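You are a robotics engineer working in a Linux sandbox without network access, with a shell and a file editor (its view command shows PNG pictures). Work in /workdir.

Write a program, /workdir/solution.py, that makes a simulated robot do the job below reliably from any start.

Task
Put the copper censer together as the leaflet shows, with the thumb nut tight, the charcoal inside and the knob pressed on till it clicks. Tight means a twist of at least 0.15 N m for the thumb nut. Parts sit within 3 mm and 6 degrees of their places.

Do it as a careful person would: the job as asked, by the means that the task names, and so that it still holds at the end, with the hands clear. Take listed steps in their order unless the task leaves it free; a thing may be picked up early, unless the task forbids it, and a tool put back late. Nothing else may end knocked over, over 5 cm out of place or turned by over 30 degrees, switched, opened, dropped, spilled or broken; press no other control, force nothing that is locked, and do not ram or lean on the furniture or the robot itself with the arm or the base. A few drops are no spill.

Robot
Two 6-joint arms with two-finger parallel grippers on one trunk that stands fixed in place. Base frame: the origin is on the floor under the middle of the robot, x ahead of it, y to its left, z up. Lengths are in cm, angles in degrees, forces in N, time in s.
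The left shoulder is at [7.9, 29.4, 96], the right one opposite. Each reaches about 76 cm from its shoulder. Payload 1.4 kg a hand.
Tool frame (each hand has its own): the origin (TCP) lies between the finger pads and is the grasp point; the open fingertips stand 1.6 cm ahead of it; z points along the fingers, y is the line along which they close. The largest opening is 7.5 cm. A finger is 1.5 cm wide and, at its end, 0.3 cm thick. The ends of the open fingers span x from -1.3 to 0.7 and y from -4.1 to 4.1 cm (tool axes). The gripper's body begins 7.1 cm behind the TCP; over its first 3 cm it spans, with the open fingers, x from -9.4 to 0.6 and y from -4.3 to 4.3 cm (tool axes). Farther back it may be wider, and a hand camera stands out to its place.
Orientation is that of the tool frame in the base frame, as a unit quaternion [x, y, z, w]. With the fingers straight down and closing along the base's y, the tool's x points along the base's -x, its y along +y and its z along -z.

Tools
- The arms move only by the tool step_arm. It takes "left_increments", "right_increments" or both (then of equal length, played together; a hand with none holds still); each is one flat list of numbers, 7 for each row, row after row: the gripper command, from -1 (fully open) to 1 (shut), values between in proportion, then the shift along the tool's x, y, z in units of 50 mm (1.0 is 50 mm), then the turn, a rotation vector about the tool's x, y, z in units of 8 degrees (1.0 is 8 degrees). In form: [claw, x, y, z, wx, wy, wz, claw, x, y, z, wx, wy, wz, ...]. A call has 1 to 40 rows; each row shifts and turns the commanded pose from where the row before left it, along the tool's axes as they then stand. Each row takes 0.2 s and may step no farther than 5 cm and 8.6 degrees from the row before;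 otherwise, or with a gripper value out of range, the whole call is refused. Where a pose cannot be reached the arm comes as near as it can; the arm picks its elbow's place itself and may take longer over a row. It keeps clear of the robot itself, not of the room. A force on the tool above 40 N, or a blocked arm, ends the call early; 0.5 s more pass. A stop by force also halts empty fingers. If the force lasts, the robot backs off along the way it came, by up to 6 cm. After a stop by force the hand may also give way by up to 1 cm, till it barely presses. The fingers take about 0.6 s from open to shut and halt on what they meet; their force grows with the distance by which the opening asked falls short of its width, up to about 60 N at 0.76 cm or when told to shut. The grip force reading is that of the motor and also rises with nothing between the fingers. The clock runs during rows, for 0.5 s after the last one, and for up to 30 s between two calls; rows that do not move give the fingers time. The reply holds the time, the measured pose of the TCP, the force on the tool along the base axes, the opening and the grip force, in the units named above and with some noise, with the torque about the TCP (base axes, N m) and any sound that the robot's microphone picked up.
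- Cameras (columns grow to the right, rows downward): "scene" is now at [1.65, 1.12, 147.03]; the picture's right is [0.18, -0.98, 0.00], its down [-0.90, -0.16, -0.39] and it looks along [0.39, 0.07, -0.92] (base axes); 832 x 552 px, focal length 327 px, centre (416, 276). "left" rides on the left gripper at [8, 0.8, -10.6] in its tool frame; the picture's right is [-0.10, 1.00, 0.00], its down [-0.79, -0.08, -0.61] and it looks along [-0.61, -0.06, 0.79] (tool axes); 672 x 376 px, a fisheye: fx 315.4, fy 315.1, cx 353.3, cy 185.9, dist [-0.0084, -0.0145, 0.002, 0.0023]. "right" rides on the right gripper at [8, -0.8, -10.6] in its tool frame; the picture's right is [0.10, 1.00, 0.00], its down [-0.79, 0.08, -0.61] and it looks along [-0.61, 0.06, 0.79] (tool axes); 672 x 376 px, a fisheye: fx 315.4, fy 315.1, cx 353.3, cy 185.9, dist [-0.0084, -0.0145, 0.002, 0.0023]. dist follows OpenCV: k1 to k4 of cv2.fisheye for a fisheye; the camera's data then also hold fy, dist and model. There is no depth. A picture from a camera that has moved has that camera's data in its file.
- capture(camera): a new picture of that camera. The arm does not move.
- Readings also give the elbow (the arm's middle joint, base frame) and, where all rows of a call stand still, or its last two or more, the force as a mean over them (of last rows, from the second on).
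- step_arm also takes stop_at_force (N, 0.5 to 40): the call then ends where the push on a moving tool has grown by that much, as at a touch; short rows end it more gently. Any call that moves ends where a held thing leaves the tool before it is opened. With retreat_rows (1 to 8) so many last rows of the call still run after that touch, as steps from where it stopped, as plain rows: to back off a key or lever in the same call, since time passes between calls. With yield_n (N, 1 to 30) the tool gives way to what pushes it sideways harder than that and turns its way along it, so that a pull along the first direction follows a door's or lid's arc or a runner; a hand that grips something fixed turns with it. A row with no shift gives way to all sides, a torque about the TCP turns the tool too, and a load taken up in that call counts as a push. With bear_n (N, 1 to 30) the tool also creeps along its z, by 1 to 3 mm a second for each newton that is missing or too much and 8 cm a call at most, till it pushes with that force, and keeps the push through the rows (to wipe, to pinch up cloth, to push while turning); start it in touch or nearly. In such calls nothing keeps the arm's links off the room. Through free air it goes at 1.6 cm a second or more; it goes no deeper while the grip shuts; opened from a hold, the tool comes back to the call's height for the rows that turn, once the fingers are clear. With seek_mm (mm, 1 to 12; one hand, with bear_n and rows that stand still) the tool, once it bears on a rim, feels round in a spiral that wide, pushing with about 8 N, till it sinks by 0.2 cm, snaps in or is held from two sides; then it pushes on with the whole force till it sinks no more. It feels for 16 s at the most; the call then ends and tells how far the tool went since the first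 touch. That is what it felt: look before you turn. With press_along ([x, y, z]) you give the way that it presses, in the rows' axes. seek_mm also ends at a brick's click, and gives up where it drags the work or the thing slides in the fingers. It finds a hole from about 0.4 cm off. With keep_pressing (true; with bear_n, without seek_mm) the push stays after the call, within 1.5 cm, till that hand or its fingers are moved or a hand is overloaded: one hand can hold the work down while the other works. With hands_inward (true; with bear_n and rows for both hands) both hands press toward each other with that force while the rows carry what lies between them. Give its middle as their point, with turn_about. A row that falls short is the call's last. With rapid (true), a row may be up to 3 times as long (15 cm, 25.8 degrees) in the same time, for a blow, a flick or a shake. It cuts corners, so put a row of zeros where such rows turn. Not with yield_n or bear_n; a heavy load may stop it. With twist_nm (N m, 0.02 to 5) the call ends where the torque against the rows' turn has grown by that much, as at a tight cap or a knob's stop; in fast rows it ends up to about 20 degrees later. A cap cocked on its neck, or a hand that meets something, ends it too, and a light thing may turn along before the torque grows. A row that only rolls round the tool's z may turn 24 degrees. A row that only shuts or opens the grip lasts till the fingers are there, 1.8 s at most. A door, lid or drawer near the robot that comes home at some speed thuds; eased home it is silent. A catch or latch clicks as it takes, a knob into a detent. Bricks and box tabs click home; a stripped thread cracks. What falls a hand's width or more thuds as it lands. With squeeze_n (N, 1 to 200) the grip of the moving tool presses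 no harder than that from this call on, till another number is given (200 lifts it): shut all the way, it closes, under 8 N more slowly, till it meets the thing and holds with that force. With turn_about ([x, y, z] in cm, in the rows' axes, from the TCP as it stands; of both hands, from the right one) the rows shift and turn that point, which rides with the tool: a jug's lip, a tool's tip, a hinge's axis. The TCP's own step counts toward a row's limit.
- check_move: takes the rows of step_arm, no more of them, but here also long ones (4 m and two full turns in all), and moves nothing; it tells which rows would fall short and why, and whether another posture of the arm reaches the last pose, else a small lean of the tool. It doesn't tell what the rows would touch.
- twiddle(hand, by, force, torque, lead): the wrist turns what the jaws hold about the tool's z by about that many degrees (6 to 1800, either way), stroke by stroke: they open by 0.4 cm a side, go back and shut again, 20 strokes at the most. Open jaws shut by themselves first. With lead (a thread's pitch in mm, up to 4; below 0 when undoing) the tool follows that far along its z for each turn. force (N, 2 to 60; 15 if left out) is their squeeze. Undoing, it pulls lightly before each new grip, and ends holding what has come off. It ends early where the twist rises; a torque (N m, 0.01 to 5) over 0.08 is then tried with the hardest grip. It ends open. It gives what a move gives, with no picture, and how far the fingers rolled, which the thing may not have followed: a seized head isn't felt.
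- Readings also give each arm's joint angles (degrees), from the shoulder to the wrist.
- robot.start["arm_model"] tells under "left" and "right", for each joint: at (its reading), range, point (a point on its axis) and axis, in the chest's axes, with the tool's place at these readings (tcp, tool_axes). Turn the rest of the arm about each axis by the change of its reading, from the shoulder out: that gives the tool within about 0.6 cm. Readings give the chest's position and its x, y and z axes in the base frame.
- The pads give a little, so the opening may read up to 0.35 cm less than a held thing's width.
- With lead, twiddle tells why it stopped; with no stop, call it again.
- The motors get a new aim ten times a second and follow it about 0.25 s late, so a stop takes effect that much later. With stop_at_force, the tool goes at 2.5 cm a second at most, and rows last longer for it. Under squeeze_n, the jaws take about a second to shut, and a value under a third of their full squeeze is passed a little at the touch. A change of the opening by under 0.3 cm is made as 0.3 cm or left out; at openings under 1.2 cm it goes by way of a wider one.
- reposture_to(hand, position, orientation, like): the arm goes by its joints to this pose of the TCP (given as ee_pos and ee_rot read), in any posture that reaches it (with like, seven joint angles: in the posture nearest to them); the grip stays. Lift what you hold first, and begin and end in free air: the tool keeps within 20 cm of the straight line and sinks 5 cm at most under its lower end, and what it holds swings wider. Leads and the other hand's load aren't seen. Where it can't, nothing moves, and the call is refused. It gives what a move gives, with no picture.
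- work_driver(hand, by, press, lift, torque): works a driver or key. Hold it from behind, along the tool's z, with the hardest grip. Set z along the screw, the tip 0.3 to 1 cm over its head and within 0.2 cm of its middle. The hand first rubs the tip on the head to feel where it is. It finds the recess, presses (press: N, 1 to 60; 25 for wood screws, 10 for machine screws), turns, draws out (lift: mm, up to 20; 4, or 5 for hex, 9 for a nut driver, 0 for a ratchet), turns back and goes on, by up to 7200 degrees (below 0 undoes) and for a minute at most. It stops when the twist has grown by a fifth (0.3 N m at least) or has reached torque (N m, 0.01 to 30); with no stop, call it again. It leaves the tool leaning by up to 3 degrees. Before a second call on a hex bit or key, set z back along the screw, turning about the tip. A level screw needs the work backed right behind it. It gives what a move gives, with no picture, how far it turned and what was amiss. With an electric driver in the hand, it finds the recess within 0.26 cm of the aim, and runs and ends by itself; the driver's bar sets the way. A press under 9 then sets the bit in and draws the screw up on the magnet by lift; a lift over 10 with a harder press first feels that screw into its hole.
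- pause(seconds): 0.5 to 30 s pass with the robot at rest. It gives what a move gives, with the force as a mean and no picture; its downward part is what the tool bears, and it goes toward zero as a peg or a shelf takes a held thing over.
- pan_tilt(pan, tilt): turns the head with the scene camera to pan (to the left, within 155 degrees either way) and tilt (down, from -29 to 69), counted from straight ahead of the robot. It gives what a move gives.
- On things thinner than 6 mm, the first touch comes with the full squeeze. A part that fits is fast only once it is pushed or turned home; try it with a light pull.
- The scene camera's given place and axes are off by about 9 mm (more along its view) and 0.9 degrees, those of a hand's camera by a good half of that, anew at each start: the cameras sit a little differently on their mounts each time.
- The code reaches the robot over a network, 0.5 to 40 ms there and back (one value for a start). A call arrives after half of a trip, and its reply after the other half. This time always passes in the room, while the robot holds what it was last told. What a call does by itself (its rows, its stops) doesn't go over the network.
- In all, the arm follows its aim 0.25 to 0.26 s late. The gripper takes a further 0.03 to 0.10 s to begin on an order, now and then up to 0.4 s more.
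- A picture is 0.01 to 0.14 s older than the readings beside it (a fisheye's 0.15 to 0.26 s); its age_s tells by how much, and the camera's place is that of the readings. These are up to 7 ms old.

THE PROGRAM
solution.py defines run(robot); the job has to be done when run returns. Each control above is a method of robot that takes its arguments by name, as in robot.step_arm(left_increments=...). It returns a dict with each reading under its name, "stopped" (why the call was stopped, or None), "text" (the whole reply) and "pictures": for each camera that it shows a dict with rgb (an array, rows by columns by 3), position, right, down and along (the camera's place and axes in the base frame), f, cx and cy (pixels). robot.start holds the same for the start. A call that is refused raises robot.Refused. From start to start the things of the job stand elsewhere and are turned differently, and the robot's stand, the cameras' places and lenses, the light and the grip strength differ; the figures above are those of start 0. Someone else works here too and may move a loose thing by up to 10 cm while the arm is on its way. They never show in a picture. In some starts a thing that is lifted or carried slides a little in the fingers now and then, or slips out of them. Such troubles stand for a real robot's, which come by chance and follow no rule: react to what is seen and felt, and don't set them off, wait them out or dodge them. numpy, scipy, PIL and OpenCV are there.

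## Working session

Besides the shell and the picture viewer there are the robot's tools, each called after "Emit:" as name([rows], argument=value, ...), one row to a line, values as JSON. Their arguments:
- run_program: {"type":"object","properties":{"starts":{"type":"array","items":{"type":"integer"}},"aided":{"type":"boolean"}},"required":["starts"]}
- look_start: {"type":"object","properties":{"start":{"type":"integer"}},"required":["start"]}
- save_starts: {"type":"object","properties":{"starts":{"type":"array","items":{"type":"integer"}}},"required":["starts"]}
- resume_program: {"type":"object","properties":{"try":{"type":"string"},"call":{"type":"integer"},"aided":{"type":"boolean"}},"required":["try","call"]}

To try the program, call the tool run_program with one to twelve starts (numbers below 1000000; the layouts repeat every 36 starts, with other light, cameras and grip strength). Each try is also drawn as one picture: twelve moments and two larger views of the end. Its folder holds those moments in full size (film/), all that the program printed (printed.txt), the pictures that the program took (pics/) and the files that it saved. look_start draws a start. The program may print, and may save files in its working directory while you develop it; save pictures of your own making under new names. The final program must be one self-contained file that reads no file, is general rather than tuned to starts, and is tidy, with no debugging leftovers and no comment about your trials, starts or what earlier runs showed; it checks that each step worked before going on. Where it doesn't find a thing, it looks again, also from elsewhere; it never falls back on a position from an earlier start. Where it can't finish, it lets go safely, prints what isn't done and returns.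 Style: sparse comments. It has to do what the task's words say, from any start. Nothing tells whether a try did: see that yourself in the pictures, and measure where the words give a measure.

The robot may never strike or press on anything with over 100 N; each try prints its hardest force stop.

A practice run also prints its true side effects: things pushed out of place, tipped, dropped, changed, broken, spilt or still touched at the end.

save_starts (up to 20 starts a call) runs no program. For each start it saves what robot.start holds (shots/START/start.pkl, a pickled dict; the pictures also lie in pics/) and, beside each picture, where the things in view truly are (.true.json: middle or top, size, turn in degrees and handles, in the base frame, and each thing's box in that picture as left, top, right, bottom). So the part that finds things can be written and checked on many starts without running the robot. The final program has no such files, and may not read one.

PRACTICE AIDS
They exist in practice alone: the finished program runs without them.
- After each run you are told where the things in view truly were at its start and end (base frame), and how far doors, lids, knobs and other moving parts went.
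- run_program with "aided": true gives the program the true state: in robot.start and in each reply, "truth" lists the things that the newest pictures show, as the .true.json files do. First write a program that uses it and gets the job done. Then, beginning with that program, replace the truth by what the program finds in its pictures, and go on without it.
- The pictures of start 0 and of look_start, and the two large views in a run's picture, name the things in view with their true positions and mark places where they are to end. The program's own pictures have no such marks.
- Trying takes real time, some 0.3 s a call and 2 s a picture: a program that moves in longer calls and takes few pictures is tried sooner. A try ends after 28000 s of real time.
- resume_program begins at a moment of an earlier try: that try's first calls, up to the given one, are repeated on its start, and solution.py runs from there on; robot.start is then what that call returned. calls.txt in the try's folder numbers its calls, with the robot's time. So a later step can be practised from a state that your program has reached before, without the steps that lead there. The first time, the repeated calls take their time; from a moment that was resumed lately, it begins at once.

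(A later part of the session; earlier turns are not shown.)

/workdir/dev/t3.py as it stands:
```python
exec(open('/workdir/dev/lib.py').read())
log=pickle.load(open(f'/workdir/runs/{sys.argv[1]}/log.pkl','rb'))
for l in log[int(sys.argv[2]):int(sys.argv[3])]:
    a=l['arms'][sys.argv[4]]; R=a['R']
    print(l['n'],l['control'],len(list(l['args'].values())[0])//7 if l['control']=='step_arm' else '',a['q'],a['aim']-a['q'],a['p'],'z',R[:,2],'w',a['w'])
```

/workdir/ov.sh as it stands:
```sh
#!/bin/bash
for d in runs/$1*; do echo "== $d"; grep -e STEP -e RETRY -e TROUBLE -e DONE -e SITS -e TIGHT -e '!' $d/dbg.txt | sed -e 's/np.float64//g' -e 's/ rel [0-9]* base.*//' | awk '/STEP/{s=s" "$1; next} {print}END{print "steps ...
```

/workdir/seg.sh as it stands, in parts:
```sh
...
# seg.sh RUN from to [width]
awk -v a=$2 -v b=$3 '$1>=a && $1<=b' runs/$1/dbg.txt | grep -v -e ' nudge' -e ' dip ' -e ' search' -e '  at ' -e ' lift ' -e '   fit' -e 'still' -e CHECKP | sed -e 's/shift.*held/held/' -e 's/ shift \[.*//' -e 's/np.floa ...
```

View /workdir/pics/m1.png

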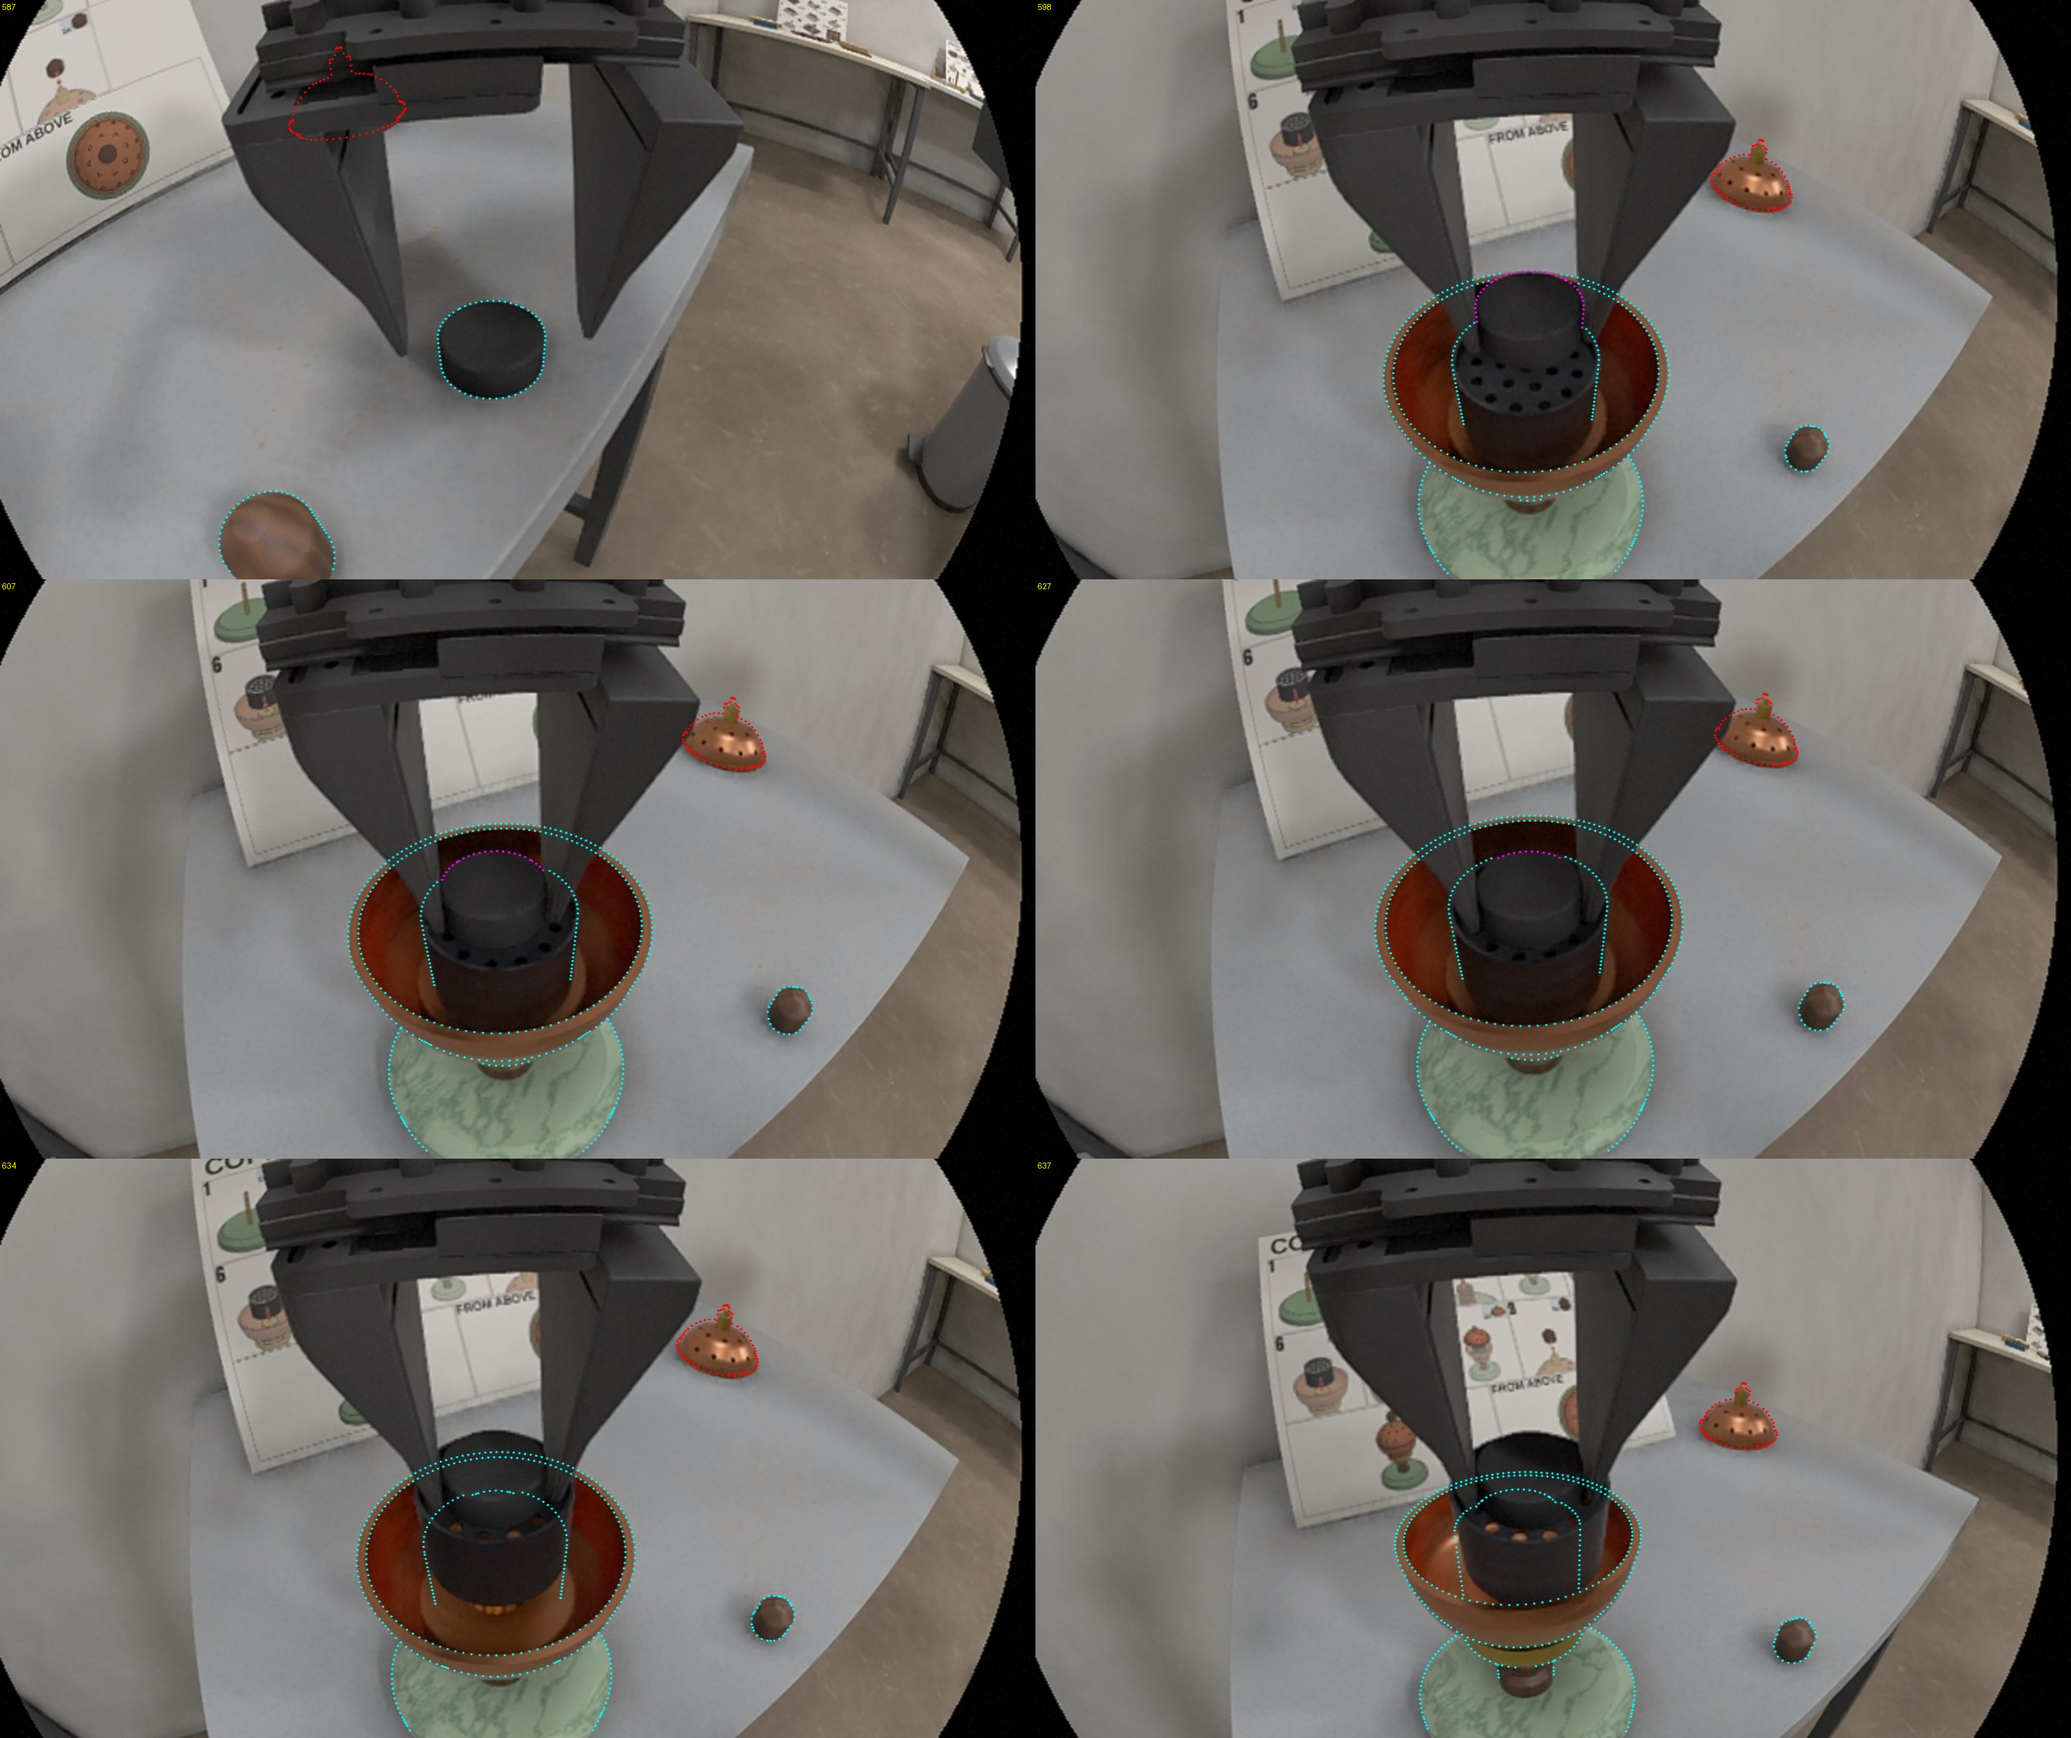

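```bash
cd /workdir; for r in runs/031_*; do echo == $r; grep -E "(MISS|SITS).*TRUE (pan|disc)|width (3\.[0-9]|4\.[0-9]+) " $r/dbg.txt | sed -e 's/ rel [0-9]* base.*//' | cut -c1-130; done
```

```text
== runs/031_start110
373    width 4.92 moved [ 0.14 -0.05  0.04]
391    MISS [ 0.09 -0.04 -0.03] TRUE pan off [0.1 0. ] z 0.11 tilt 1
397    SITS pan [ 0.01  0.   -0.  ] tilt 0.0 0.47 TRUE pan off [0.1 0. ] z 0.01 tilt 0
425    MISS [ 0.08  0.05 -0.09] TRUE disc off [0.1 0.1] z -0.06 tilt 0
432    SITS disc [ 0.2  -0.03  0.  ] tilt 0.0 0.82 TRUE disc off [0.2 0.1] z -0.06 tilt 0
436    SITS disc [ 0.06  0.   -0.  ] tilt 0.0 0.93 TRUE disc off [0.2 0.1] z -0.06 tilt 0
== runs/031_start112
404    width 4.94 moved [-0.08  0.28 -0.44]
420    MISS [ 0.09 -0.05 -0.04] TRUE pan off [ 0.  -0.1] z 0.01 tilt 0
426    SITS pan [-0.02  0.05 -0.01] tilt 0.0 0.62 TRUE pan off [ 0.  -0.1] z 0.01 tilt 0
453    MISS [ 0.01  0.01 -0.13] TRUE disc off [ 0.  -0.1] z -0.06 tilt 0
459    SITS disc [-0.03  0.29  0.  ] tilt 0.0 0.79 TRUE disc off [ 0.  -0.1] z -0.06 tilt 0
462    SITS disc [-0.05 -0.05 -0.  ] tilt 0.0 0.82 TRUE disc off [ 0.  -0.1] z -0.06 tilt 0
== runs/031_start113
346    width 4.88 moved [ 0.13 -0.1   0.88]
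362    MISS [-0. -0.  0.] TRUE pan off [0.  0.1] z 0.01 tilt 0
368    SITS pan [ 0.01 -0.01 -0.  ] tilt 0.0 0.54 TRUE pan off [0.  0.1] z 0.01 tilt 0
394    MISS [ 0.09 -0.03  0.12] TRUE disc off [0.1 0. ] z -0.06 tilt 0
400    SITS disc [ 0.22 -0.13  0.  ] tilt 0.0 0.89 TRUE disc off [0.1 0. ] z -0.06 tilt 0
403    SITS disc [ 0.03 -0.04 -0.  ] tilt 0.0 0.89 TRUE disc off [0.1 0. ] z -0.06 tilt 0
== runs/031_start114
346    width 4.93 moved [-0.07 -0.09  0.08]
364    MISS [-0.17  0.49  0.07] TRUE pan off [-0.1  0.4] z 0.11 tilt 1
380    MISS [ 0.12 -0.18 -0.03] TRUE pan off [ 0.  -0.1] z 0.11 tilt 1
390    MISS [ 0.21 -0.15 -0.1 ] TRUE pan off [ 0.1 -0.2] z 0.11 tilt 1
404    MISS [-0.17 -0.09 -0.1 ] TRUE pan off [-0.2 -0.1] z 0.11 tilt 1
413    MISS [ 0.15  0.04 -0.09] TRUE pan off [0.1 0. ] z 0.11 tilt 1
420    SITS pan [-0.04 -0.03 -0.01] tilt 0.0 0.58 TRUE pan off [0.1 0. ] z 0.01 tilt 0
501    MISS [ 0.19  0.34 -0.12] TRUE disc off [0.2 0.3] z -0.06 tilt 0
513    MISS [-0.03 -0.14 -0.07] TRUE disc off [-0.1 -0.1] z -0.06 tilt 0
521    MISS [-0.02 -0.05 -0.07] TRUE disc off [ 0.  -0.1] z -0.06 tilt 0
527    SITS disc [ 0.15 -0.04  0.  ] tilt 0.0 0.86 TRUE disc off [ 0.  -0.1] z -0.06 tilt 0
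== runs/031_start117
368    width 4.93 moved [0.05 0.07 0.38]
385    MISS [-0.03 -0.04 -0.02] TRUE pan off [0. 0.] z 0.01 tilt 0
391    SITS pan [-0.06  0.03 -0.  ] tilt 0.1 0.57 TRUE pan off [0. 0.] z 0.01 tilt 0
419    width 3.2 moved [-0.11  0.06 -0.13]
436    MISS [0.   0.03 0.04] TRUE disc off [0.  0.2] z 0.04 tilt 2
442    SITS disc [-0.07 -0.08 -0.  ] tilt 0.0 0.73 TRUE disc off [-0.1  0.2] z -0.06 tilt 0
== runs/031_start118
357    width 4.85 moved [-0.01 -0.02  0.14]
375    MISS [ 0.12  0.13 -0.08] TRUE pan off [0.1 0.2] z 0.01 tilt 0
387    MISS [-0.03 -0.17  0.04] TRUE pan off [ 0.  -0.1] z 0.21 tilt 4
397    MISS [0.07 0.28 0.13] TRUE pan off [0.1 0.2] z 0.21 tilt 4
407    MISS [-0.07 -0.15  0.14] TRUE pan off [ 0.  -0.2] z 0.21 tilt 4
418    MISS [-0.07  0.06  0.11] TRUE pan off [0. 0.] z 0.21 tilt 4
425    SITS pan [-0.05 -0.01 -0.02] tilt 0.1 0.6 TRUE pan off [0. 0.] z 0.01 tilt 0
453    MISS [-0.    0.11 -0.05] TRUE disc off [0.  0.1] z 0.04 tilt 1
462    MISS [-0.06 -0.02 -0.05] TRUE disc off [-0.1  0. ] z -0.06 tilt 1
469    SITS disc [ 0.03 -0.01  0.  ] tilt 0.0 1.0 TRUE disc off [-0.1  0. ] z -0.06 tilt 0
== runs/031_start119
458    width 4.92 moved [ 0.03 -0.06 -0.11]
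500    width 4.9 moved [ 0.18 -0.04  0.05]
514    MISS [ 0.02 -0.14  0.05] TRUE pan off [ 0.2 -0.1] z 0.01 tilt 0
523    MISS [-0.09 -0.01 -0.07] TRUE pan off [-0.1  0. ] z 0.01 tilt 0
531    SITS pan [-0.03 -0.02 -0.01] tilt 0.0 0.53 TRUE pan off [-0.1  0. ] z 0.01 tilt 0
589    width 3.2 moved [-0.19  0.15 -0.35]
607    MISS [0.13 0.07 0.23] TRUE disc off [0.1 0.1] z 0.34 tilt 2
618    MISS [ 0.03 -0.18  0.26] TRUE disc off [ 0.  -0.2] z 0.34 tilt 2
627    MISS [-0.   -0.04 -0.07] TRUE disc off [ 0.  -0.1] z 0.04 tilt 2
634    SITS disc [0. 0. 0.] tilt 0.0 0.0 TRUE disc off [ 0.2 -0.1] z 2.54 tilt 1
637    SITS disc [0. 0. 0.] tilt 0.0 0.0 TRUE disc off [-2.6  0.7] z 3.44 tilt 16
== runs/031_start121
354    width 4.9 moved [-0.01  0.02  0.12]
373    MISS [-0.31  0.16 -0.07] TRUE pan off [-0.3  0.2] z 0.11 tilt 1
383    MISS [-0.01 -0.22 -0.11] TRUE pan off [-0.1 -0.2] z 0.11 tilt 1
393    MISS [ 0.15 -0.03 -0.12] TRUE pan off [0.1 0. ] z 0.11 tilt 0
406    MISS [ 0.11  0.3  -0.11] TRUE pan off [0.  0.3] z 0.01 tilt 0
424    MISS [ 0.37  0.04 -0.11] TRUE pan off [0.4 0. ] z 0.11 tilt 2
438    MISS [ 0.1   0.22 -0.  ] TRUE pan off [0.1 0.2] z 0.11 tilt 2
454    MISS [-0.28 -0.16 -0.12] TRUE pan off [-0.3 -0.2] z 0.01 tilt 0
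467    MISS [-0.2   0.02 -0.12] TRUE pan off [-0.2 -0.1] z 0.01 tilt 0
474    SITS pan [-0.14 -0.17 -0.  ] tilt 0.1 0.52 TRUE pan off [-0.2 -0.1] z 0.01 tilt 0
478    SITS pan [-0.13 -0.06 -0.01] tilt 0.1 0.54 TRUE pan off [-0.3 -0.1] z 0.01 tilt 0
525    width 3.2 moved [-0.2  -0.04 -0.34]
573    MISS [-0.07 -0.07 -0.12] TRUE disc off [-0.1 -0.1] z -0.06 tilt 0
579    SITS disc [-0.07 -0.09  0.  ] tilt 0.0 0.88 TRUE disc off [-0.1 -0.1] z -0.06 tilt 0
== runs/031_start122
338    width 4.95 moved [-0.08  0.07 -0.31]
370    width 4.85 moved [ 0.17 -0.07  0.3 ]
387    MISS [-0.06  0.34  0.04] TRUE pan off [-0.1  0.3] z 0.11 tilt 1
398    MISS [ 0.   -0.25 -0.06] TRUE pan off [-0.1 -0.3] z 0.11 tilt 1
408    MISS [0.14 0.26 0.  ] TRUE pan off [0.1 0.1] z 0.11 tilt 1
417    MISS [-0.19 -0.21 -0.02] TRUE pan off [-0.2 -0.3] z 0.11 tilt 1
426    MISS [-0.01  0.13  0.05] TRUE pan off [0.1 0. ] z 0.11 tilt 1
432    SITS pan [ 0.01  0.01 -0.  ] tilt 0.1 0.55 TRUE pan off [0.1 0. ] z 0.01 tilt 0
459    MISS [-0.12  0.2  -0.06] TRUE disc off [-0.2  0.2] z 0.04 tilt 1
471    MISS [ 0.11 -0.11 -0.1 ] TRUE disc off [ 0.  -0.2] z 0.04 tilt 1
483    MISS [ 0.04 -0.04 -0.1 ] TRUE disc off [ 0.  -0.1] z -0.06 tilt 0
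490    SITS disc [ 0.05 -0.09 -0.  ] tilt 0.0 0.6 TRUE disc off [-0.1 -0.2] z -0.06 tilt 0
== runs/031_start124
22    width 4.92 moved [0.14 0.04 0.24]
385    width 4.92 moved [ 0.07 -0.15  0.15]
403    MISS [0.11 0.07 0.02] TRUE pan off [0.1 0.1] z 0.11 tilt 1
412    MISS [-0.04 -0.09 -0.02] TRUE pan off [0. 0.] z 0.11 tilt 1
418    SITS pan [-0.04 -0.04 -0.  ] tilt 0.0 0.53 TRUE pan off [0. 0.] z 0.01 tilt 0
445    MISS [ 0.05 -0.   -0.02] TRUE disc off [0.1 0.1] z -0.06 tilt 0
452    SITS disc [ 0.15 -0.05  0.  ] tilt 0.0 0.91 TRUE disc off [0.1 0.1] z -0.06 tilt 0
== runs/031_start128
383    width 4.93 moved [-0.15  0.05  0.15]
404    MISS [ 0.19  0.22 -0.02] TRUE pan off [0.3 0. ] z 0.11 tilt 0
416    MISS [-0.08 -0.14 -0.06] TRUE pan off [ 0.  -0.1] z 0.01 tilt 0
427    MISS [-0.23 -0.01 -0.  ] TRUE pan off [0. 0.] z 0.01 tilt 0
442    MISS [ 0.11 -0.13 -0.01] TRUE pan off [ 0.3 -0.1] z 0.11 tilt 1
454    MISS [-0.06  0.15 -0.02] TRUE pan off [0.  0.1] z 0.11 tilt 2
463    SITS pan [-0.04 -0.01 -0.01] tilt 0.0 0.57 TRUE pan off [0.  0.1] z 0.01 tilt 0
490    MISS [-0.15 -0.13  0.33] TRUE disc off [ 0.  -0.2] z -0.06 tilt 0
501    MISS [ 0.06  0.28 -0.27] TRUE disc off [-0.1  0. ] z -0.06 tilt 0
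512    MISS [-0.02 -0.06 -0.28] TRUE disc off [-0.1 -0.2] z -0.06 tilt 0
521    SITS disc [-0.06  0.09  0.  ] tilt 0.0 0.9 TRUE disc off [-0.1 -0.2] z -0.06 tilt 0
== runs/031_start139
453    width 4.94 moved [ 0.01 -0.16  0.03]
485    width 4.91 moved [-0.08  0.18  0.07]
502    MISS [ 0.01 -0.01  0.05] TRUE pan off [0.1 0.1] z 0.11 tilt 1
508    SITS pan [-0.01  0.02  0.  ] tilt 0.0 0.39 TRUE pan off [0.1 0.1] z 0.01 tilt 0
565    MISS [-0.04  0.01 -0.07] TRUE disc off [-0.1  0. ] z 0.04 tilt 1
571    SITS disc [ 0.02 -0.14  0.  ] tilt 0.0 0.94 TRUE disc off [-0.1 -0.1] z -0.06 tilt 0
```

```bash
cd /workdir; awk '$1>=360 && $1<=440' runs/031_start121/dbg.txt | grep -v -e search -e '  at ' | sed -e 's/shift.*held/held/' | cut -c1-200; python3 dev/t3.py 031_start121 364 424 left | cut -c1-200
```

```text
361    hold 0.57 [ 0.04 -0.01 -0.03] [-0.3   0.23  0.13]
361    hold again 0.6925767660140991 0.56 [ 0.04 -0.01 -0.04] [-0.36  0.27  0.15]
361    fit [ 0.71 -0.22 -0.56] [-0.9   0.38  0.19] nut:0.78 disc:1.00
361 LOOK right p [41.97 10.61 90.37] held pan at [42.3  11.12 86.82] up [-2.6  -2.95] tilt 3.9/4 err [-0.47 -0.56 -0.05] rel-foot est [1.26 0.06] err [-0.02 -0.12]
364    hold 0.39 [-0.01  0.01  0.01] [ 0.11  0.07 -0.05]
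364    hold again 0.48102331161499023 0.49 [-0.3   0.02  0.3 ] [-1.33 -0.4   0.57]
364    fit [0.02 0.03 0.14] [-0.33  0.23  0.12] nut:0.69 disc:1.00
364 LOOK right p [40.93 11.16 88.1 ] held pan at [41.12 11.52 84.52] up [-0.33 -0.32] tilt 0.5/1 err [-0.49 -0.49 -0.05] rel-foot est [0.12 0.46] err [ 0.01 -0.04]
364    over [0.12 0.46 0.57]
365       nudge [-0.    0.58] -> [-0.09 -0.28] stiff [0.92 1.03]
366       nudge [-0.   -0.28] -> [-0.35 -0.25] stiff [0.92 1.02]
367       nudge [-0.35 -0.25] -> [ 0.41 -0.32] stiff [1.04 0.98]
368       nudge [ 0.41 -0.32] -> [0.01 0.13] stiff [1.09 1.  ]
369       dip 0.6172889315660939 aim-q 2.0143176445102355 sag -0.5873297550396331 play 1.7188231505786924
370       dip 0.5891793633650195 aim-q 2.6905143631270576 sag -0.5873297550396331 play 1.7185211923416703
371       dip 0.5773211570426753 aim-q 3.0297102169642542 sag -0.5873297550396331 play 1.718662116322515
371    peck [0. 0.] -> [-0.19 -0.02 -0.12]
373    hold 0.59 [-0.02 -0.01  0.1 ] [ 1.65  0.16 -0.65]
373    hold again 0.6768482327461243 0.65 [-0.13  0.01 -0.02] [ 0.35 -0.31 -0.14]
373    fit [-0.05  0.03  0.14] [ 0.23 -0.34 -0.02] nut:0.48 disc:1.00
373 LOOK right p [40.69 10.8  86.06] held pan at [40.82 11.12 82.38] up [-0.16 -0.41] tilt 0.4/1 err [-0.38 -0.59 -0.19] rel-foot est [-0.31  0.16] err [-0.02 -0.05]
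373    MISS [-0.31  0.16 -0.07] TRUE pan off [-0.3  0.2] z 0.11 tilt 1 rel 335 base yaw 171
374       dip 0.2661852467859376 aim-q -2.075511836389822 sag -0.5873297550396331 play 1.7254706895932737
376    hold 0.39 [-0.05  0.01 -0.05] [-0.6  -0.15  0.23]
376    hold again 0.4846973717212677 0.4 [ 0.01 -0.01 -0.13] [-1.25 -1.14  0.49]
376    fit [-0.04 -0.02 -0.29] [ 0.31 -0.38 -0.12] nut:0.47 disc:1.00
376 LOOK right p [40.74 10.96 87.3 ] held pan at [40.98 11.4  83.7 ] up [-1.04 -1.46] tilt 1.8/1 err [-0.35 -0.54 -0.07] rel-foot est [-0.25  0.32] err [-0.08 -0.13]
377       nudge [-0.55  1.8 ] -> [-0.59  0.07] stiff [0.98 1.11]
378       nudge [-0.59  0.  ] -> [-0.18  0.07] stiff [1.08 1.11]
379       nudge [-0.18  0.  ] -> [0.   0.05] stiff [1.1  1.11]
380       dip 0.48951647749998983 aim-q 2.342025987548986 sag -0.5873297550396331 play 1.7130620284692983
381       dip 0.43944144979440125 aim-q 2.994447533899674 sag -0.5873297550396331 play 1.71305450124003
381    peck [ 0.22 -0.11] -> [-0.11 -0.39 -0.26]
383    hold 0.68 [0.02 0.   0.08] [ 0.74  0.34 -0.28]
383    hold again 0.6810299754142761 0.66 [-0.04  0.    0.14] [ 0.72  0.19 -0.28]
383    fit [0.03 0.03 0.23] [-0.36  0.46  0.12] nut:0.47 disc:1.00
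383 LOOK right p [40.91 10.4  86.04] held pan at [41.14 10.73 82.34] up [-1.47  0.16] tilt 1.5/1 err [-0.31 -0.57 -0.23] rel-foot est [-0.01 -0.22] err [ 0.05 -0.02]
383    MISS [-0.01 -0.22 -0.11] TRUE pan off [-0.1 -0.2] z 0.11 tilt 1 rel 335 base yaw 171
384       dip 0.21311199753587573 aim-q -2.16186498430082 sag -0.5873297550396331 play 1.721176512021958
386    hold 0.34 [-0.02 -0.01 -0.1 ] [-1.3  -0.43  0.5 ]
386    hold again 0.3858952522277832 0.33 [ 0.11 -0.03 -0.24] [-1.57 -1.61  0.61]
386    fit [-0.06 -0.01 -0.22] [ 0.43 -0.67 -0.12] nut:0.45 disc:1.00
386 LOOK right p [41.03 10.54 87.34] held pan at [41.35 10.95 83.75] up [-1.89 -0.72] tilt 2.0/1 err [-0.3  -0.57 -0.02] rel-foot est [ 0.02 -0.12] err [-0.13 -0.14]
387       nudge [-1.24  0.  ] -> [-0.5   0.14] stiff [1.06 1.11]
388       nudge [-0.5  0. ] -> [-0.08  0.07] stiff [1.06 1.11]
389       dip 0.48438177004940997 aim-q 2.182613613311979 sag -0.5873297550396331 play 1.7197655228128492
390       dip 0.44262611372171534 aim-q 2.827146235704781 sag -0.5873297550396331 play 1.719826338315946
391       dip 0.4084313915801374 aim-q 2.990127708254569 sag -0.5873297550396331 play 1.7195339409360182
391    peck [0.23 0.05] -> [-0.08 -0.16 -0.29]
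393    hold 0.65 [0.04 0.02 0.08] [ 0.43  0.23 -0.17]
393    hold again 0.6671372652053833 0.64 [-0.12  0.03  0.25] [-0.3   0.11  0.12]
393    fit [0.06 0.01 0.27] [-0.15  0.53  0.1 ] nut:0.45 disc:1.00
393 LOOK right p [41.02 10.55 86.02] held pan at [41.27 10.93 82.33] up [-1.35 -0.2 ] tilt 1.4/0 err [-0.37 -0.58 -0.23] rel-foot est [ 0.15 -0.03] err [ 0.01 -0.04]
393    MISS [ 0.15 -0.03 -0.12] TRUE pan off [0.1 0. ] z 0.11 tilt 0 rel 335 base yaw 171
394       dip -0.08308081350037355 aim-q -2.2443102349479886 sag -0.5873297550396331 play 1.7218132076995718
396    hold 0.25 [-0.1  -0.02  0.06] [ 2.31  1.06 -0.83]
396    hold again 0.3634030222892761 0.25 [-0.12 -0.02  0.09] [ 2.92  0.83 -1.04]
396    fit [-0.02 -0.02 -0.3 ] [ 0.2  -0.29 -0.08] nut:0.45 disc:1.00
396 LOOK right p [41.   10.61 86.96] held pan at [41.31 11.05 83.28] up [-2.37 -1.25] tilt 2.7/1 err [-0.35 -0.48 -0.18] rel-foot est [ 0.12 -0.03] err [-0.05 -0.07]
397       nudge [-0.61 -0.18] -> [-0.43 -0.2 ] stiff [0.97 1.08]
398       nudge [-0.43 -0.2 ] -> [-0.21 -0.24] stiff [1.15 1.05]
399       nudge [-0.21 -0.24] -> [0.15 0.48] stiff [1.42 1.18]
400       nudge [0.15 0.48] -> [0.22 0.23] stiff [1.5  1.32]
401       dip 0.3928325786330902 aim-q 1.6236307613654262 sag -0.5873297550396331 play 1.7253976020452795
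402       dip 0.35173572055731483 aim-q 2.1979816895584463 sag -0.5873297550396331 play 1.7250960494313554
403       dip 0.33601758609174226 aim-q 2.7659438803776553 sag -0.5873297550396331 play 1.72503420779266
404       dip 0.3112002427393179 aim-q 3.003915012692957 sag -0.5873297550396331 play 1.7250078596170986
404    peck [0.12 0.07] -> [ 0.05  0.17 -0.39]
406    hold 0.64 [ 0.06 -0.01 -0.01] [-0.93 -0.33  0.37]
406    hold again 0.6442700028419495 0.58 [-0.45  0.05  0.24] [-4.68  0.98  2.11]
406    fit [0.02 0.03 0.3 ] [-0.18  0.17  0.08] nut:0.45 disc:1.00
406 LOOK right p [40.98 10.8  86.03] held pan at [41.22 11.23 82.34] up [-0.83 -1.29] tilt 1.5/0 err [-0.3  -0.61 -0.12] rel-foot est [0.11 0.3 ] err [ 0.08 -0.04]
406    MISS [ 0.11  0.3  -0.11] TRUE pan off [0.  0.3] z 0.01 tilt 0 rel 336 base yaw 171
407       dip 0.03978983478806697 aim-q -2.1852500887671695 sag -0.5873297550396331 play 1.7282333529686118
409    hold 0.31 [-0.04  0.04 -0.07] [-0.77  1.26  0.35]
409    hold again 0.39064958691596985 0.32 [ 0.09 -0.01 -0.23] [-1.81  0.24  0.79]
409    fit [-0.07 -0.02 -0.25] [ 0.38 -0.75 -0.14] nut:0.33 disc:1.00
409 LOOK right p [41.   10.82 87.13] held pan at [41.32 11.35 83.53] up [-2.84 -1.1 ] tilt 3.0/1 err [-0.36 -0.48 -0.03] rel-foot est [-0.08  0.2 ] err [-0.26 -0.13]
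413    hold 0.25 [-0.02 -0.04  0.08] [ 1.42  0.44 -0.57]
413    hold again 0.5282641053199768 0.25 [-0.05 -0.05  0.12] [ 5.34 -1.08 -2.01]
413    fit [0.05 0.02 0.14] [-0.39  0.8   0.09] nut:0.54 disc:1.00
413 LOOK right p [40.83  9.87 87.49] held pan at [40.85 10.23 83.86] up [1.95 1.74] tilt 2.6/4 err [-0.3  -0.52 -0.1 ] rel-foot est [-0.36 -0.72] err [-0.01  0.03]
414       nudge [-2.28 -0.21] -> [ 0.13 -0.54] stiff [1.49 1.12]
415       nudge [ 0.   -0.54] -> [-0.19 -0.  ] stiff [1.49 1.07]
416       nudge [-0.19 -0.  ] -> [-1.7   0.03] stiff [1.   1.07]
417       nudge [-1.7  0. ] -> [0.03 0.04] stiff [1.01 1.07]
418       dip 0.6039373983795713 aim-q 2.2202031617501063 sag 0.0741488599711213 play 2.0986805007823444
419       dip 0.5706287798564631 aim-q 2.5426969713112086 sag 0.0741488599711213 play 2.09997746141839
420       dip 0.5575975855846735 aim-q 3.2220544618976916 sag 0.0741488599711213 play 2.099386429891629
421       dip 0.4884012427055211 aim-q 3.85991324589196 sag 0.0741488599711213 play 2.0995521788839926
422       dip 0.4878254182654871 aim-q 4.081349619860468 sag 0.0741488599711213 play 2.0994889216421835
422    peck [ 0.05 -0.14] -> [ 0.2   0.13 -0.21]
424    hold 0.62 [-0.05 -0.04  0.05] [ 1.36 -0.   -0.57]
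424    hold again 0.6541069746017456 0.51 [-0.22 -0.16  0.09] [ 5.05 -2.27 -1.92]
424    fit [ 0.02 -0.01  0.15] [-0.29  0.2   0.03] nut:0.51 disc:1.00
424 LOOK right p [41.4  10.69 86.  ] held pan at [41.48 11.07 82.34] up [1.04 0.58] tilt 1.2/2 err [-0.39 -0.51 -0.23] rel-foot est [0.37 0.04] err [ 0.   -0.04]
424    MISS [ 0.37  0.04 -0.11] TRUE pan off [0.4 0. ] z 0.11 tilt 2 rel 336 base yaw 171
425       dip 0.3679903796917756 aim-q -1.83072822261245 sag 0.0741488599711213 play 2.1123094862996012
427    hold 0.4 [-0.05 -0.03 -0.08] [-1.06 -0.89  0.42]
427    hold again 0.45974794030189514 0.4 [-0.11 -0.03 -0.03] [-1.7  -1.3   0.69]
427    fit [-0.01 -0.03 -0.27] [ 0.69  0.05 -0.01] nut:0.43 disc:1.00
427 LOOK right p [41.64 10.88 87.41] held pan at [41.84 11.39 83.85] up [ 1.29 -1.22] tilt 1.8/1 err [-0.23 -0.44 -0.01] rel-foot est [0.65 0.2 ] err [ 0.09 -0.13]
428       nudge [ 1.14 -1.16] -> [-0.19 -0.48] stiff [0.99 1.02]
429       nudge [-0.19 -0.48] -> [ 0.61 -0.18] stiff [1.14 1.01]
430       nudge [ 0.61 -0.18] -> [0.33 0.04] stiff [1.26 1.  ]
431       nudge [0.33 0.  ] -> [0.06 0.05] stiff [1.3 1. ]
432       dip 0.5344860410772156 aim-q 2.8101181231063705 sag 0.0741488599711213 play 2.083392111090264
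433       dip 0.5153935036027519 aim-q 3.462729966104149 sag 0.0741488599711213 play 2.0838829113569313
434       dip 0.4802901611917747 aim-q 3.099919248980335 sag 0.0741488599711213 play 2.0982526532186134
435       dip 0.41754461889051697 aim-q 3.641074216228759 sag 0.0741488599711213 play 2.0987411689298554
436       dip 0.3812833657255368 aim-q 4.051005329437878 sag 0.0741488599711213 play 2.098284674033476
436    peck [-0.21 -0.17] -> [-0.13  0.19 -0.32]
438    hold 0.52 [ 0.02 -0.09 -0.03] [-0.58 -0.66  0.25]
438    hold again 0.6519749164581299 0.65 [-0.14 -0.01 -0.06] [ 0.37  0.47 -0.15]
438    fit [0.02 0.02 0.31] [-0.64 -0.05  0.04] nut:0.51 disc:1.00
438 LOOK right p [41.07 10.94 86.  ] held pan at [41.13 11.28 82.45] up [4.99 0.27] tilt 5.0/2 err [-0.32 -0.51 -0.12] rel-foot est [0.1  0.22] err [ 0.14 -0.07]
438    MISS [ 0.1   0.22 -0.  ] TRUE pan off [0.1 0.2] z 0.11 tilt 2 rel 337 base yaw 171
439       dip -0.4429444775426674 aim-q -2.8733660462050636 sag 0.0741488599711213 play 2.1057128707718795
440       dip 0.5417645354113603 aim-q -2.5476571464794375 sag 0.0741488599711213 play 2.1113138920822627
365 step_arm 8 [-53.68  -8.99 105.39  66.98  91.89   0.91] [-0.93 -0.85  1.83 -1.64  0.14 -0.04] [ 20.13  50.13 100.55] z [ 0.15  0.23 -0.96] w 4.03
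366 step_arm 8 [-53.68  -8.99 105.4   66.98  91.89   0.91] [-0.92 -0.85  1.82 -1.64  0.14 -0.03] [ 20.12  50.13 100.55] z [ 0.15  0.23 -0.96] w 4.03
367 step_arm 8 [-53.68  -8.99 105.4   66.98  91.89   0.91] [-0.92 -0.85  1.82 -1.64  0.14 -0.03] [ 20.12  50.13 100.55] z [ 0.15  0.23 -0.96] w 4.03
368 step_arm 8 [-53.69  -8.99 105.41  66.99  91.9    0.91] [-0.92 -0.85  1.81 -1.65  0.14 -0.03] [ 20.12  50.12 100.54] z [ 0.15  0.23 -0.96] w 4.03
369 step_arm 9 [-53.67  -9.01 105.4   67.01  91.96   0.92] [-0.94 -0.83  1.82 -1.67  0.08 -0.04] [ 20.11  50.12 100.56] z [ 0.15  0.23 -0.96] w 4.03
370 step_arm 2 [-53.67  -9.01 105.4   67.01  91.96   0.92] [-0.94 -0.83  1.82 -1.67  0.08 -0.04] [ 20.11  50.12 100.56] z [ 0.15  0.23 -0.96] w 4.03
371 step_arm 2 [-53.67  -9.01 105.41  67.01  91.96   0.92] [-0.94 -0.84  1.81 -1.67  0.08 -0.04] [ 20.11  50.12 100.55] z [ 0.15  0.23 -0.96] w 4.03
372 pause  [-53.67  -9.02 105.45  66.99  92.     0.95] [-0.94 -0.83  1.77 -1.65  0.04 -0.07] [ 20.09  50.12 100.54] z [ 0.15  0.23 -0.96] w 4.03
373 capture  [-53.67  -9.02 105.45  66.99  92.     0.95] [-0.94 -0.83  1.77 -1.65  0.04 -0.07] [ 20.09  50.12 100.54] z [ 0.15  0.23 -0.96] w 4.03
374 step_arm 6 [-53.67  -9.06 105.47  67.    92.     0.95] [-0.94 -0.78  1.75 -1.66  0.04 -0.07] [ 20.08  50.11 100.54] z [ 0.15  0.23 -0.96] w 4.03
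375 pause  [-53.67  -9.06 105.47  67.    92.     0.95] [-0.94 -0.78  1.75 -1.66  0.04 -0.07] [ 20.08  50.11 100.54] z [ 0.15  0.23 -0.96] w 4.03
376 capture  [-53.67  -9.06 105.47  67.    92.     0.95] [-0.94 -0.78  1.75 -1.66  0.04 -0.07] [ 20.08  50.11 100.54] z [ 0.15  0.23 -0.96] w 4.03
377 step_arm 8 [-53.68  -9.08 105.48  66.98  91.99   0.94] [-0.93 -0.77  1.74 -1.65  0.05 -0.07] [ 20.08  50.11 100.55] z [ 0.15  0.23 -0.96] w 4.03
378 step_arm 8 [-53.68  -9.12 105.5   66.98  91.99   0.94] [-0.92 -0.72  1.72 -1.64  0.05 -0.07] [ 20.08  50.1  100.55] z [ 0.15  0.23 -0.96] w 4.03
379 step_arm 8 [-53.68  -9.12 105.5   66.98  91.99   0.94] [-0.92 -0.72  1.72 -1.64  0.05 -0.07] [ 20.08  50.1  100.55] z [ 0.15  0.23 -0.96] w 4.03
380 step_arm 6 [-53.69  -9.12 105.5   66.98  91.99   0.94] [-0.92 -0.72  1.72 -1.64  0.04 -0.06] [ 20.07  50.1  100.55] z [ 0.15  0.23 -0.96] w 4.03
381 step_arm 2 [-53.69  -9.12 105.5   66.98  91.99   0.94] [-0.92 -0.72  1.72 -1.64  0.04 -0.06] [ 20.07  50.1  100.55] z [ 0.15  0.23 -0.96] w 4.03
382 pause  [-53.69  -9.12 105.5   66.98  91.99   0.94] [-0.92 -0.72  1.72 -1.64  0.04 -0.06] [ 20.07  50.1  100.55] z [ 0.15  0.23 -0.96] w 4.03
383 capture  [-53.69  -9.12 105.5   66.98  91.99   0.94] [-0.92 -0.72  1.72 -1.64  0.04 -0.06] [ 20.07  50.1  100.55] z [ 0.15  0.23 -0.96] w 4.03
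384 step_arm 6 [-53.68  -9.15 105.57  66.91  92.     1.01] [-0.92 -0.7   1.65 -1.57  0.03 -0.13] [ 20.08  50.1  100.54] z [ 0.15  0.23 -0.96] w 4.03
385 pause  [-53.69  -9.15 105.57  66.92  92.     1.  ] [-0.92 -0.69  1.65 -1.58  0.03 -0.13] [ 20.07  50.1  100.54] z [ 0.15  0.23 -0.96] w 4.03
386 capture  [-53.69  -9.15 105.57  66.92  92.     1.  ] [-0.92 -0.69  1.65 -1.58  0.03 -0.13] [ 20.07  50.1  100.54] z [ 0.15  0.23 -0.96] w 4.03
387 step_arm 8 [-53.69  -9.18 105.6   66.91  92.     1.  ] [-0.92 -0.66  1.62 -1.57  0.03 -0.13] [ 20.07  50.09 100.54] z [ 0.15  0.23 -0.96] w 4.03
388 step_arm 8 [-53.69  -9.18 105.6   66.91  92.     1.  ] [-0.92 -0.66  1.62 -1.57  0.03 -0.13] [ 20.07  50.09 100.54] z [ 0.15  0.23 -0.96] w 4.03
389 step_arm 7 [-53.69  -9.19 105.6   66.91  92.     1.  ] [-0.91 -0.66  1.62 -1.57  0.03 -0.12] [ 20.06  50.09 100.54] z [ 0.15  0.23 -0.96] w 4.03
390 step_arm 2 [-53.69  -9.19 105.6   66.91  92.     1.  ] [-0.91 -0.66  1.62 -1.57  0.03 -0.12] [ 20.06  50.09 100.54] z [ 0.15  0.23 -0.96] w 4.03
391 step_arm 2 [-53.69  -9.19 105.6   66.91  92.     1.  ] [-0.91 -0.66  1.62 -1.57  0.03 -0.12] [ 20.06  50.09 100.54] z [ 0.15  0.23 -0.96] w 4.03
392 pause  [-53.69  -9.19 105.6   66.91  92.     1.  ] [-0.91 -0.66  1.62 -1.57  0.03 -0.12] [ 20.06  50.09 100.54] z [ 0.15  0.23 -0.96] w 4.03
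393 capture  [-53.69  -9.19 105.6   66.91  92.     1.  ] [-0.91 -0.66  1.62 -1.57  0.03 -0.12] [ 20.06  50.09 100.54] z [ 0.15  0.23 -0.96] w 4.03
394 step_arm 6 [-53.69  -9.19 105.59  66.92  92.     1.  ] [-0.91 -0.65  1.63 -1.58  0.03 -0.12] [ 20.06  50.09 100.54] z [ 0.15  0.23 -0.96] w 4.03
395 pause  [-53.69  -9.19 105.59  66.92  92.     1.  ] [-0.91 -0.65  1.63 -1.58  0.03 -0.12] [ 20.06  50.09 100.54] z [ 0.15  0.23 -0.96] w 4.03
396 capture  [-53.69  -9.19 105.59  66.92  92.     1.  ] [-0.91 -0.65  1.63 -1.58  0.03 -0.12] [ 20.06  50.09 100.54] z [ 0.15  0.23 -0.96] w 4.03
397 step_arm 8 [-53.71  -9.19 105.61  66.92  92.01   1.01] [-0.9  -0.65  1.61 -1.58  0.02 -0.14] [ 20.05  50.09 100.54] z [ 0.15  0.23 -0.96] w 4.03
398 step_arm 8 [-53.71  -9.19 105.61  66.92  92.01   1.01] [-0.9  -0.65  1.61 -1.58  0.02 -0.14] [ 20.05  50.09 100.54] z [ 0.15  0.23 -0.96] w 4.03
399 step_arm 8 [-53.71  -9.19 105.61  66.92  92.01   1.01] [-0.9  -0.65  1.61 -1.58  0.02 -0.14] [ 20.05  50.09 100.54] z [ 0.15  0.23 -0.96] w 4.03
400 step_arm 8 [-53.71  -9.19 105.61  66.92  92.01   1.01] [-0.9  -0.65  1.61 -1.58  0.02 -0.14] [ 20.05  50.09 100.54] z [ 0.15  0.23 -0.96] w 4.03
401 step_arm 4 [-53.72  -9.23 105.63  66.92  92.01   1.01] [-0.89 -0.61  1.59 -1.58  0.02 -0.13] [ 20.04  50.09 100.54] z [ 0.15  0.23 -0.96] w 4.03
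402 step_arm 2 [-53.72  -9.23 105.63  66.92  92.01   1.01] [-0.89 -0.61  1.59 -1.58  0.02 -0.13] [ 20.04  50.09 100.54] z [ 0.15  0.23 -0.96] w 4.03
403 step_arm 2 [-53.72  -9.25 105.67  66.89  92.01   1.01] [-0.89 -0.59  1.55 -1.55  0.02 -0.13] [ 20.04  50.08 100.53] z [ 0.15  0.23 -0.96] w 4.03
404 step_arm 2 [-53.72  -9.26 105.67  66.87  92.     1.01] [-0.89 -0.58  1.55 -1.54  0.03 -0.13] [ 20.04  50.09 100.54] z [ 0.15  0.23 -0.96] w 4.03
405 pause  [-53.72  -9.26 105.67  66.87  92.     1.01] [-0.89 -0.58  1.55 -1.54  0.03 -0.13] [ 20.04  50.09 100.54] z [ 0.15  0.23 -0.96] w 4.03
406 capture  [-53.72  -9.26 105.67  66.87  92.     1.01] [-0.89 -0.58  1.55 -1.54  0.03 -0.13] [ 20.04  50.09 100.54] z [ 0.15  0.23 -0.96] w 4.03
407 step_arm 6 [-53.69  -9.25 105.67  66.88  92.1    1.02] [-0.92 -0.59  1.55 -1.54 -0.07 -0.14] [ 20.03  50.09 100.53] z [ 0.15  0.23 -0.96] w 4.03
408 pause  [-53.69  -9.25 105.67  66.88  92.1    1.02] [-0.92 -0.59  1.55 -1.54 -0.07 -0.14] [ 20.03  50.09 100.53] z [ 0.15  0.23 -0.96] w 4.03
409 capture  [-53.69  -9.25 105.67  66.88  92.1    1.02] [-0.92 -0.59  1.55 -1.54 -0.07 -0.14] [ 20.03  50.09 100.53] z [ 0.15  0.23 -0.96] w 4.03
410 step_arm 3 [-53.69  -9.25 105.67  66.88  92.1    1.02] [-0.92 -0.59  1.55 -1.54 -0.07 -0.14] [ 20.03  50.09 100.53] z [ 0.15  0.23 -0.96] w 4.03
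411 pause  [-53.69  -9.25 105.67  66.88  92.1    1.02] [-0.92 -0.59  1.55 -1.54 -0.07 -0.14] [ 20.03  50.09 100.53] z [ 0.15  0.23 -0.96] w 4.03
412 pause  [-53.69  -9.25 105.67  66.88  92.1    1.02] [-0.92 -0.59  1.55 -1.54 -0.07 -0.14] [ 20.03  50.09 100.53] z [ 0.15  0.23 -0.96] w 4.03
413 capture  [-53.69  -9.25 105.67  66.88  92.1    1.02] [-0.92 -0.59  1.55 -1.54 -0.07 -0.14] [ 20.03  50.09 100.53] z [ 0.15  0.23 -0.96] w 4.03
414 step_arm 9 [-53.69  -9.26 105.66  66.89  92.1    1.01] [-0.91 -0.58  1.56 -1.55 -0.07 -0.14] [ 20.03  50.09 100.54] z [ 0.15  0.23 -0.96] w 4.03
415 step_arm 8 [-53.69  -9.26 105.66  66.89  92.1    1.01] [-0.91 -0.58  1.56 -1.55 -0.07 -0.14] [ 20.03  50.09 100.54] z [ 0.15  0.23 -0.96] w 4.03
416 step_arm 8 [-53.74  -9.26 105.66  66.89  92.08   1.01] [-0.87 -0.58  1.56 -1.55 -0.05 -0.13] [ 20.02  50.1  100.54] z [ 0.15  0.23 -0.96] w 4.03
417 step_arm 5 [-53.74  -9.26 105.66  66.89  92.08   1.01] [-0.87 -0.58  1.56 -1.55 -0.05 -0.13] [ 20.02  50.1  100.54] z [ 0.15  0.23 -0.96] w 4.03
418 step_arm 9 [-53.74  -9.26 105.66  66.89  92.08   1.01] [-0.87 -0.58  1.56 -1.55 -0.05 -0.13] [ 20.02  50.1  100.54] z [ 0.15  0.23 -0.96] w 4.03
419 step_arm 2 [-53.74  -9.27 105.67  66.89  92.08   1.01] [-0.87 -0.57  1.55 -1.55 -0.05 -0.13] [ 20.01  50.1  100.54] z [ 0.15  0.23 -0.96] w 4.03
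420 step_arm 2 [-53.74  -9.27 105.67  66.89  92.08   1.01] [-0.87 -0.57  1.55 -1.55 -0.05 -0.13] [ 20.01  50.1  100.54] z [ 0.15  0.23 -0.96] w 4.03
421 step_arm 2 [-53.73  -9.3  105.68  66.88  92.08   1.01] [-0.88 -0.54  1.54 -1.54 -0.05 -0.13] [ 20.01  50.09 100.55] z [ 0.15  0.23 -0.96] w 4.03
422 step_arm 2 [-53.73  -9.35 105.72  66.83  92.08   1.01] [-0.88 -0.5   1.5  -1.49 -0.05 -0.13] [ 20.02  50.1  100.55] z [ 0.15  0.23 -0.96] w 4.03
423 pause  [-53.74  -9.35 105.73  66.83  92.09   1.  ] [-0.87 -0.49  1.49 -1.49 -0.05 -0.13] [ 20.01  50.1  100.55] z [ 0.15  0.23 -0.96] w 4.03
424 capture  [-53.74  -9.35 105.73  66.83  92.09   1.  ] [-0.87 -0.49  1.49 -1.49 -0.05 -0.13] [ 20.01  50.1  100.55] z [ 0.15  0.23 -0.96] w 4.03
```

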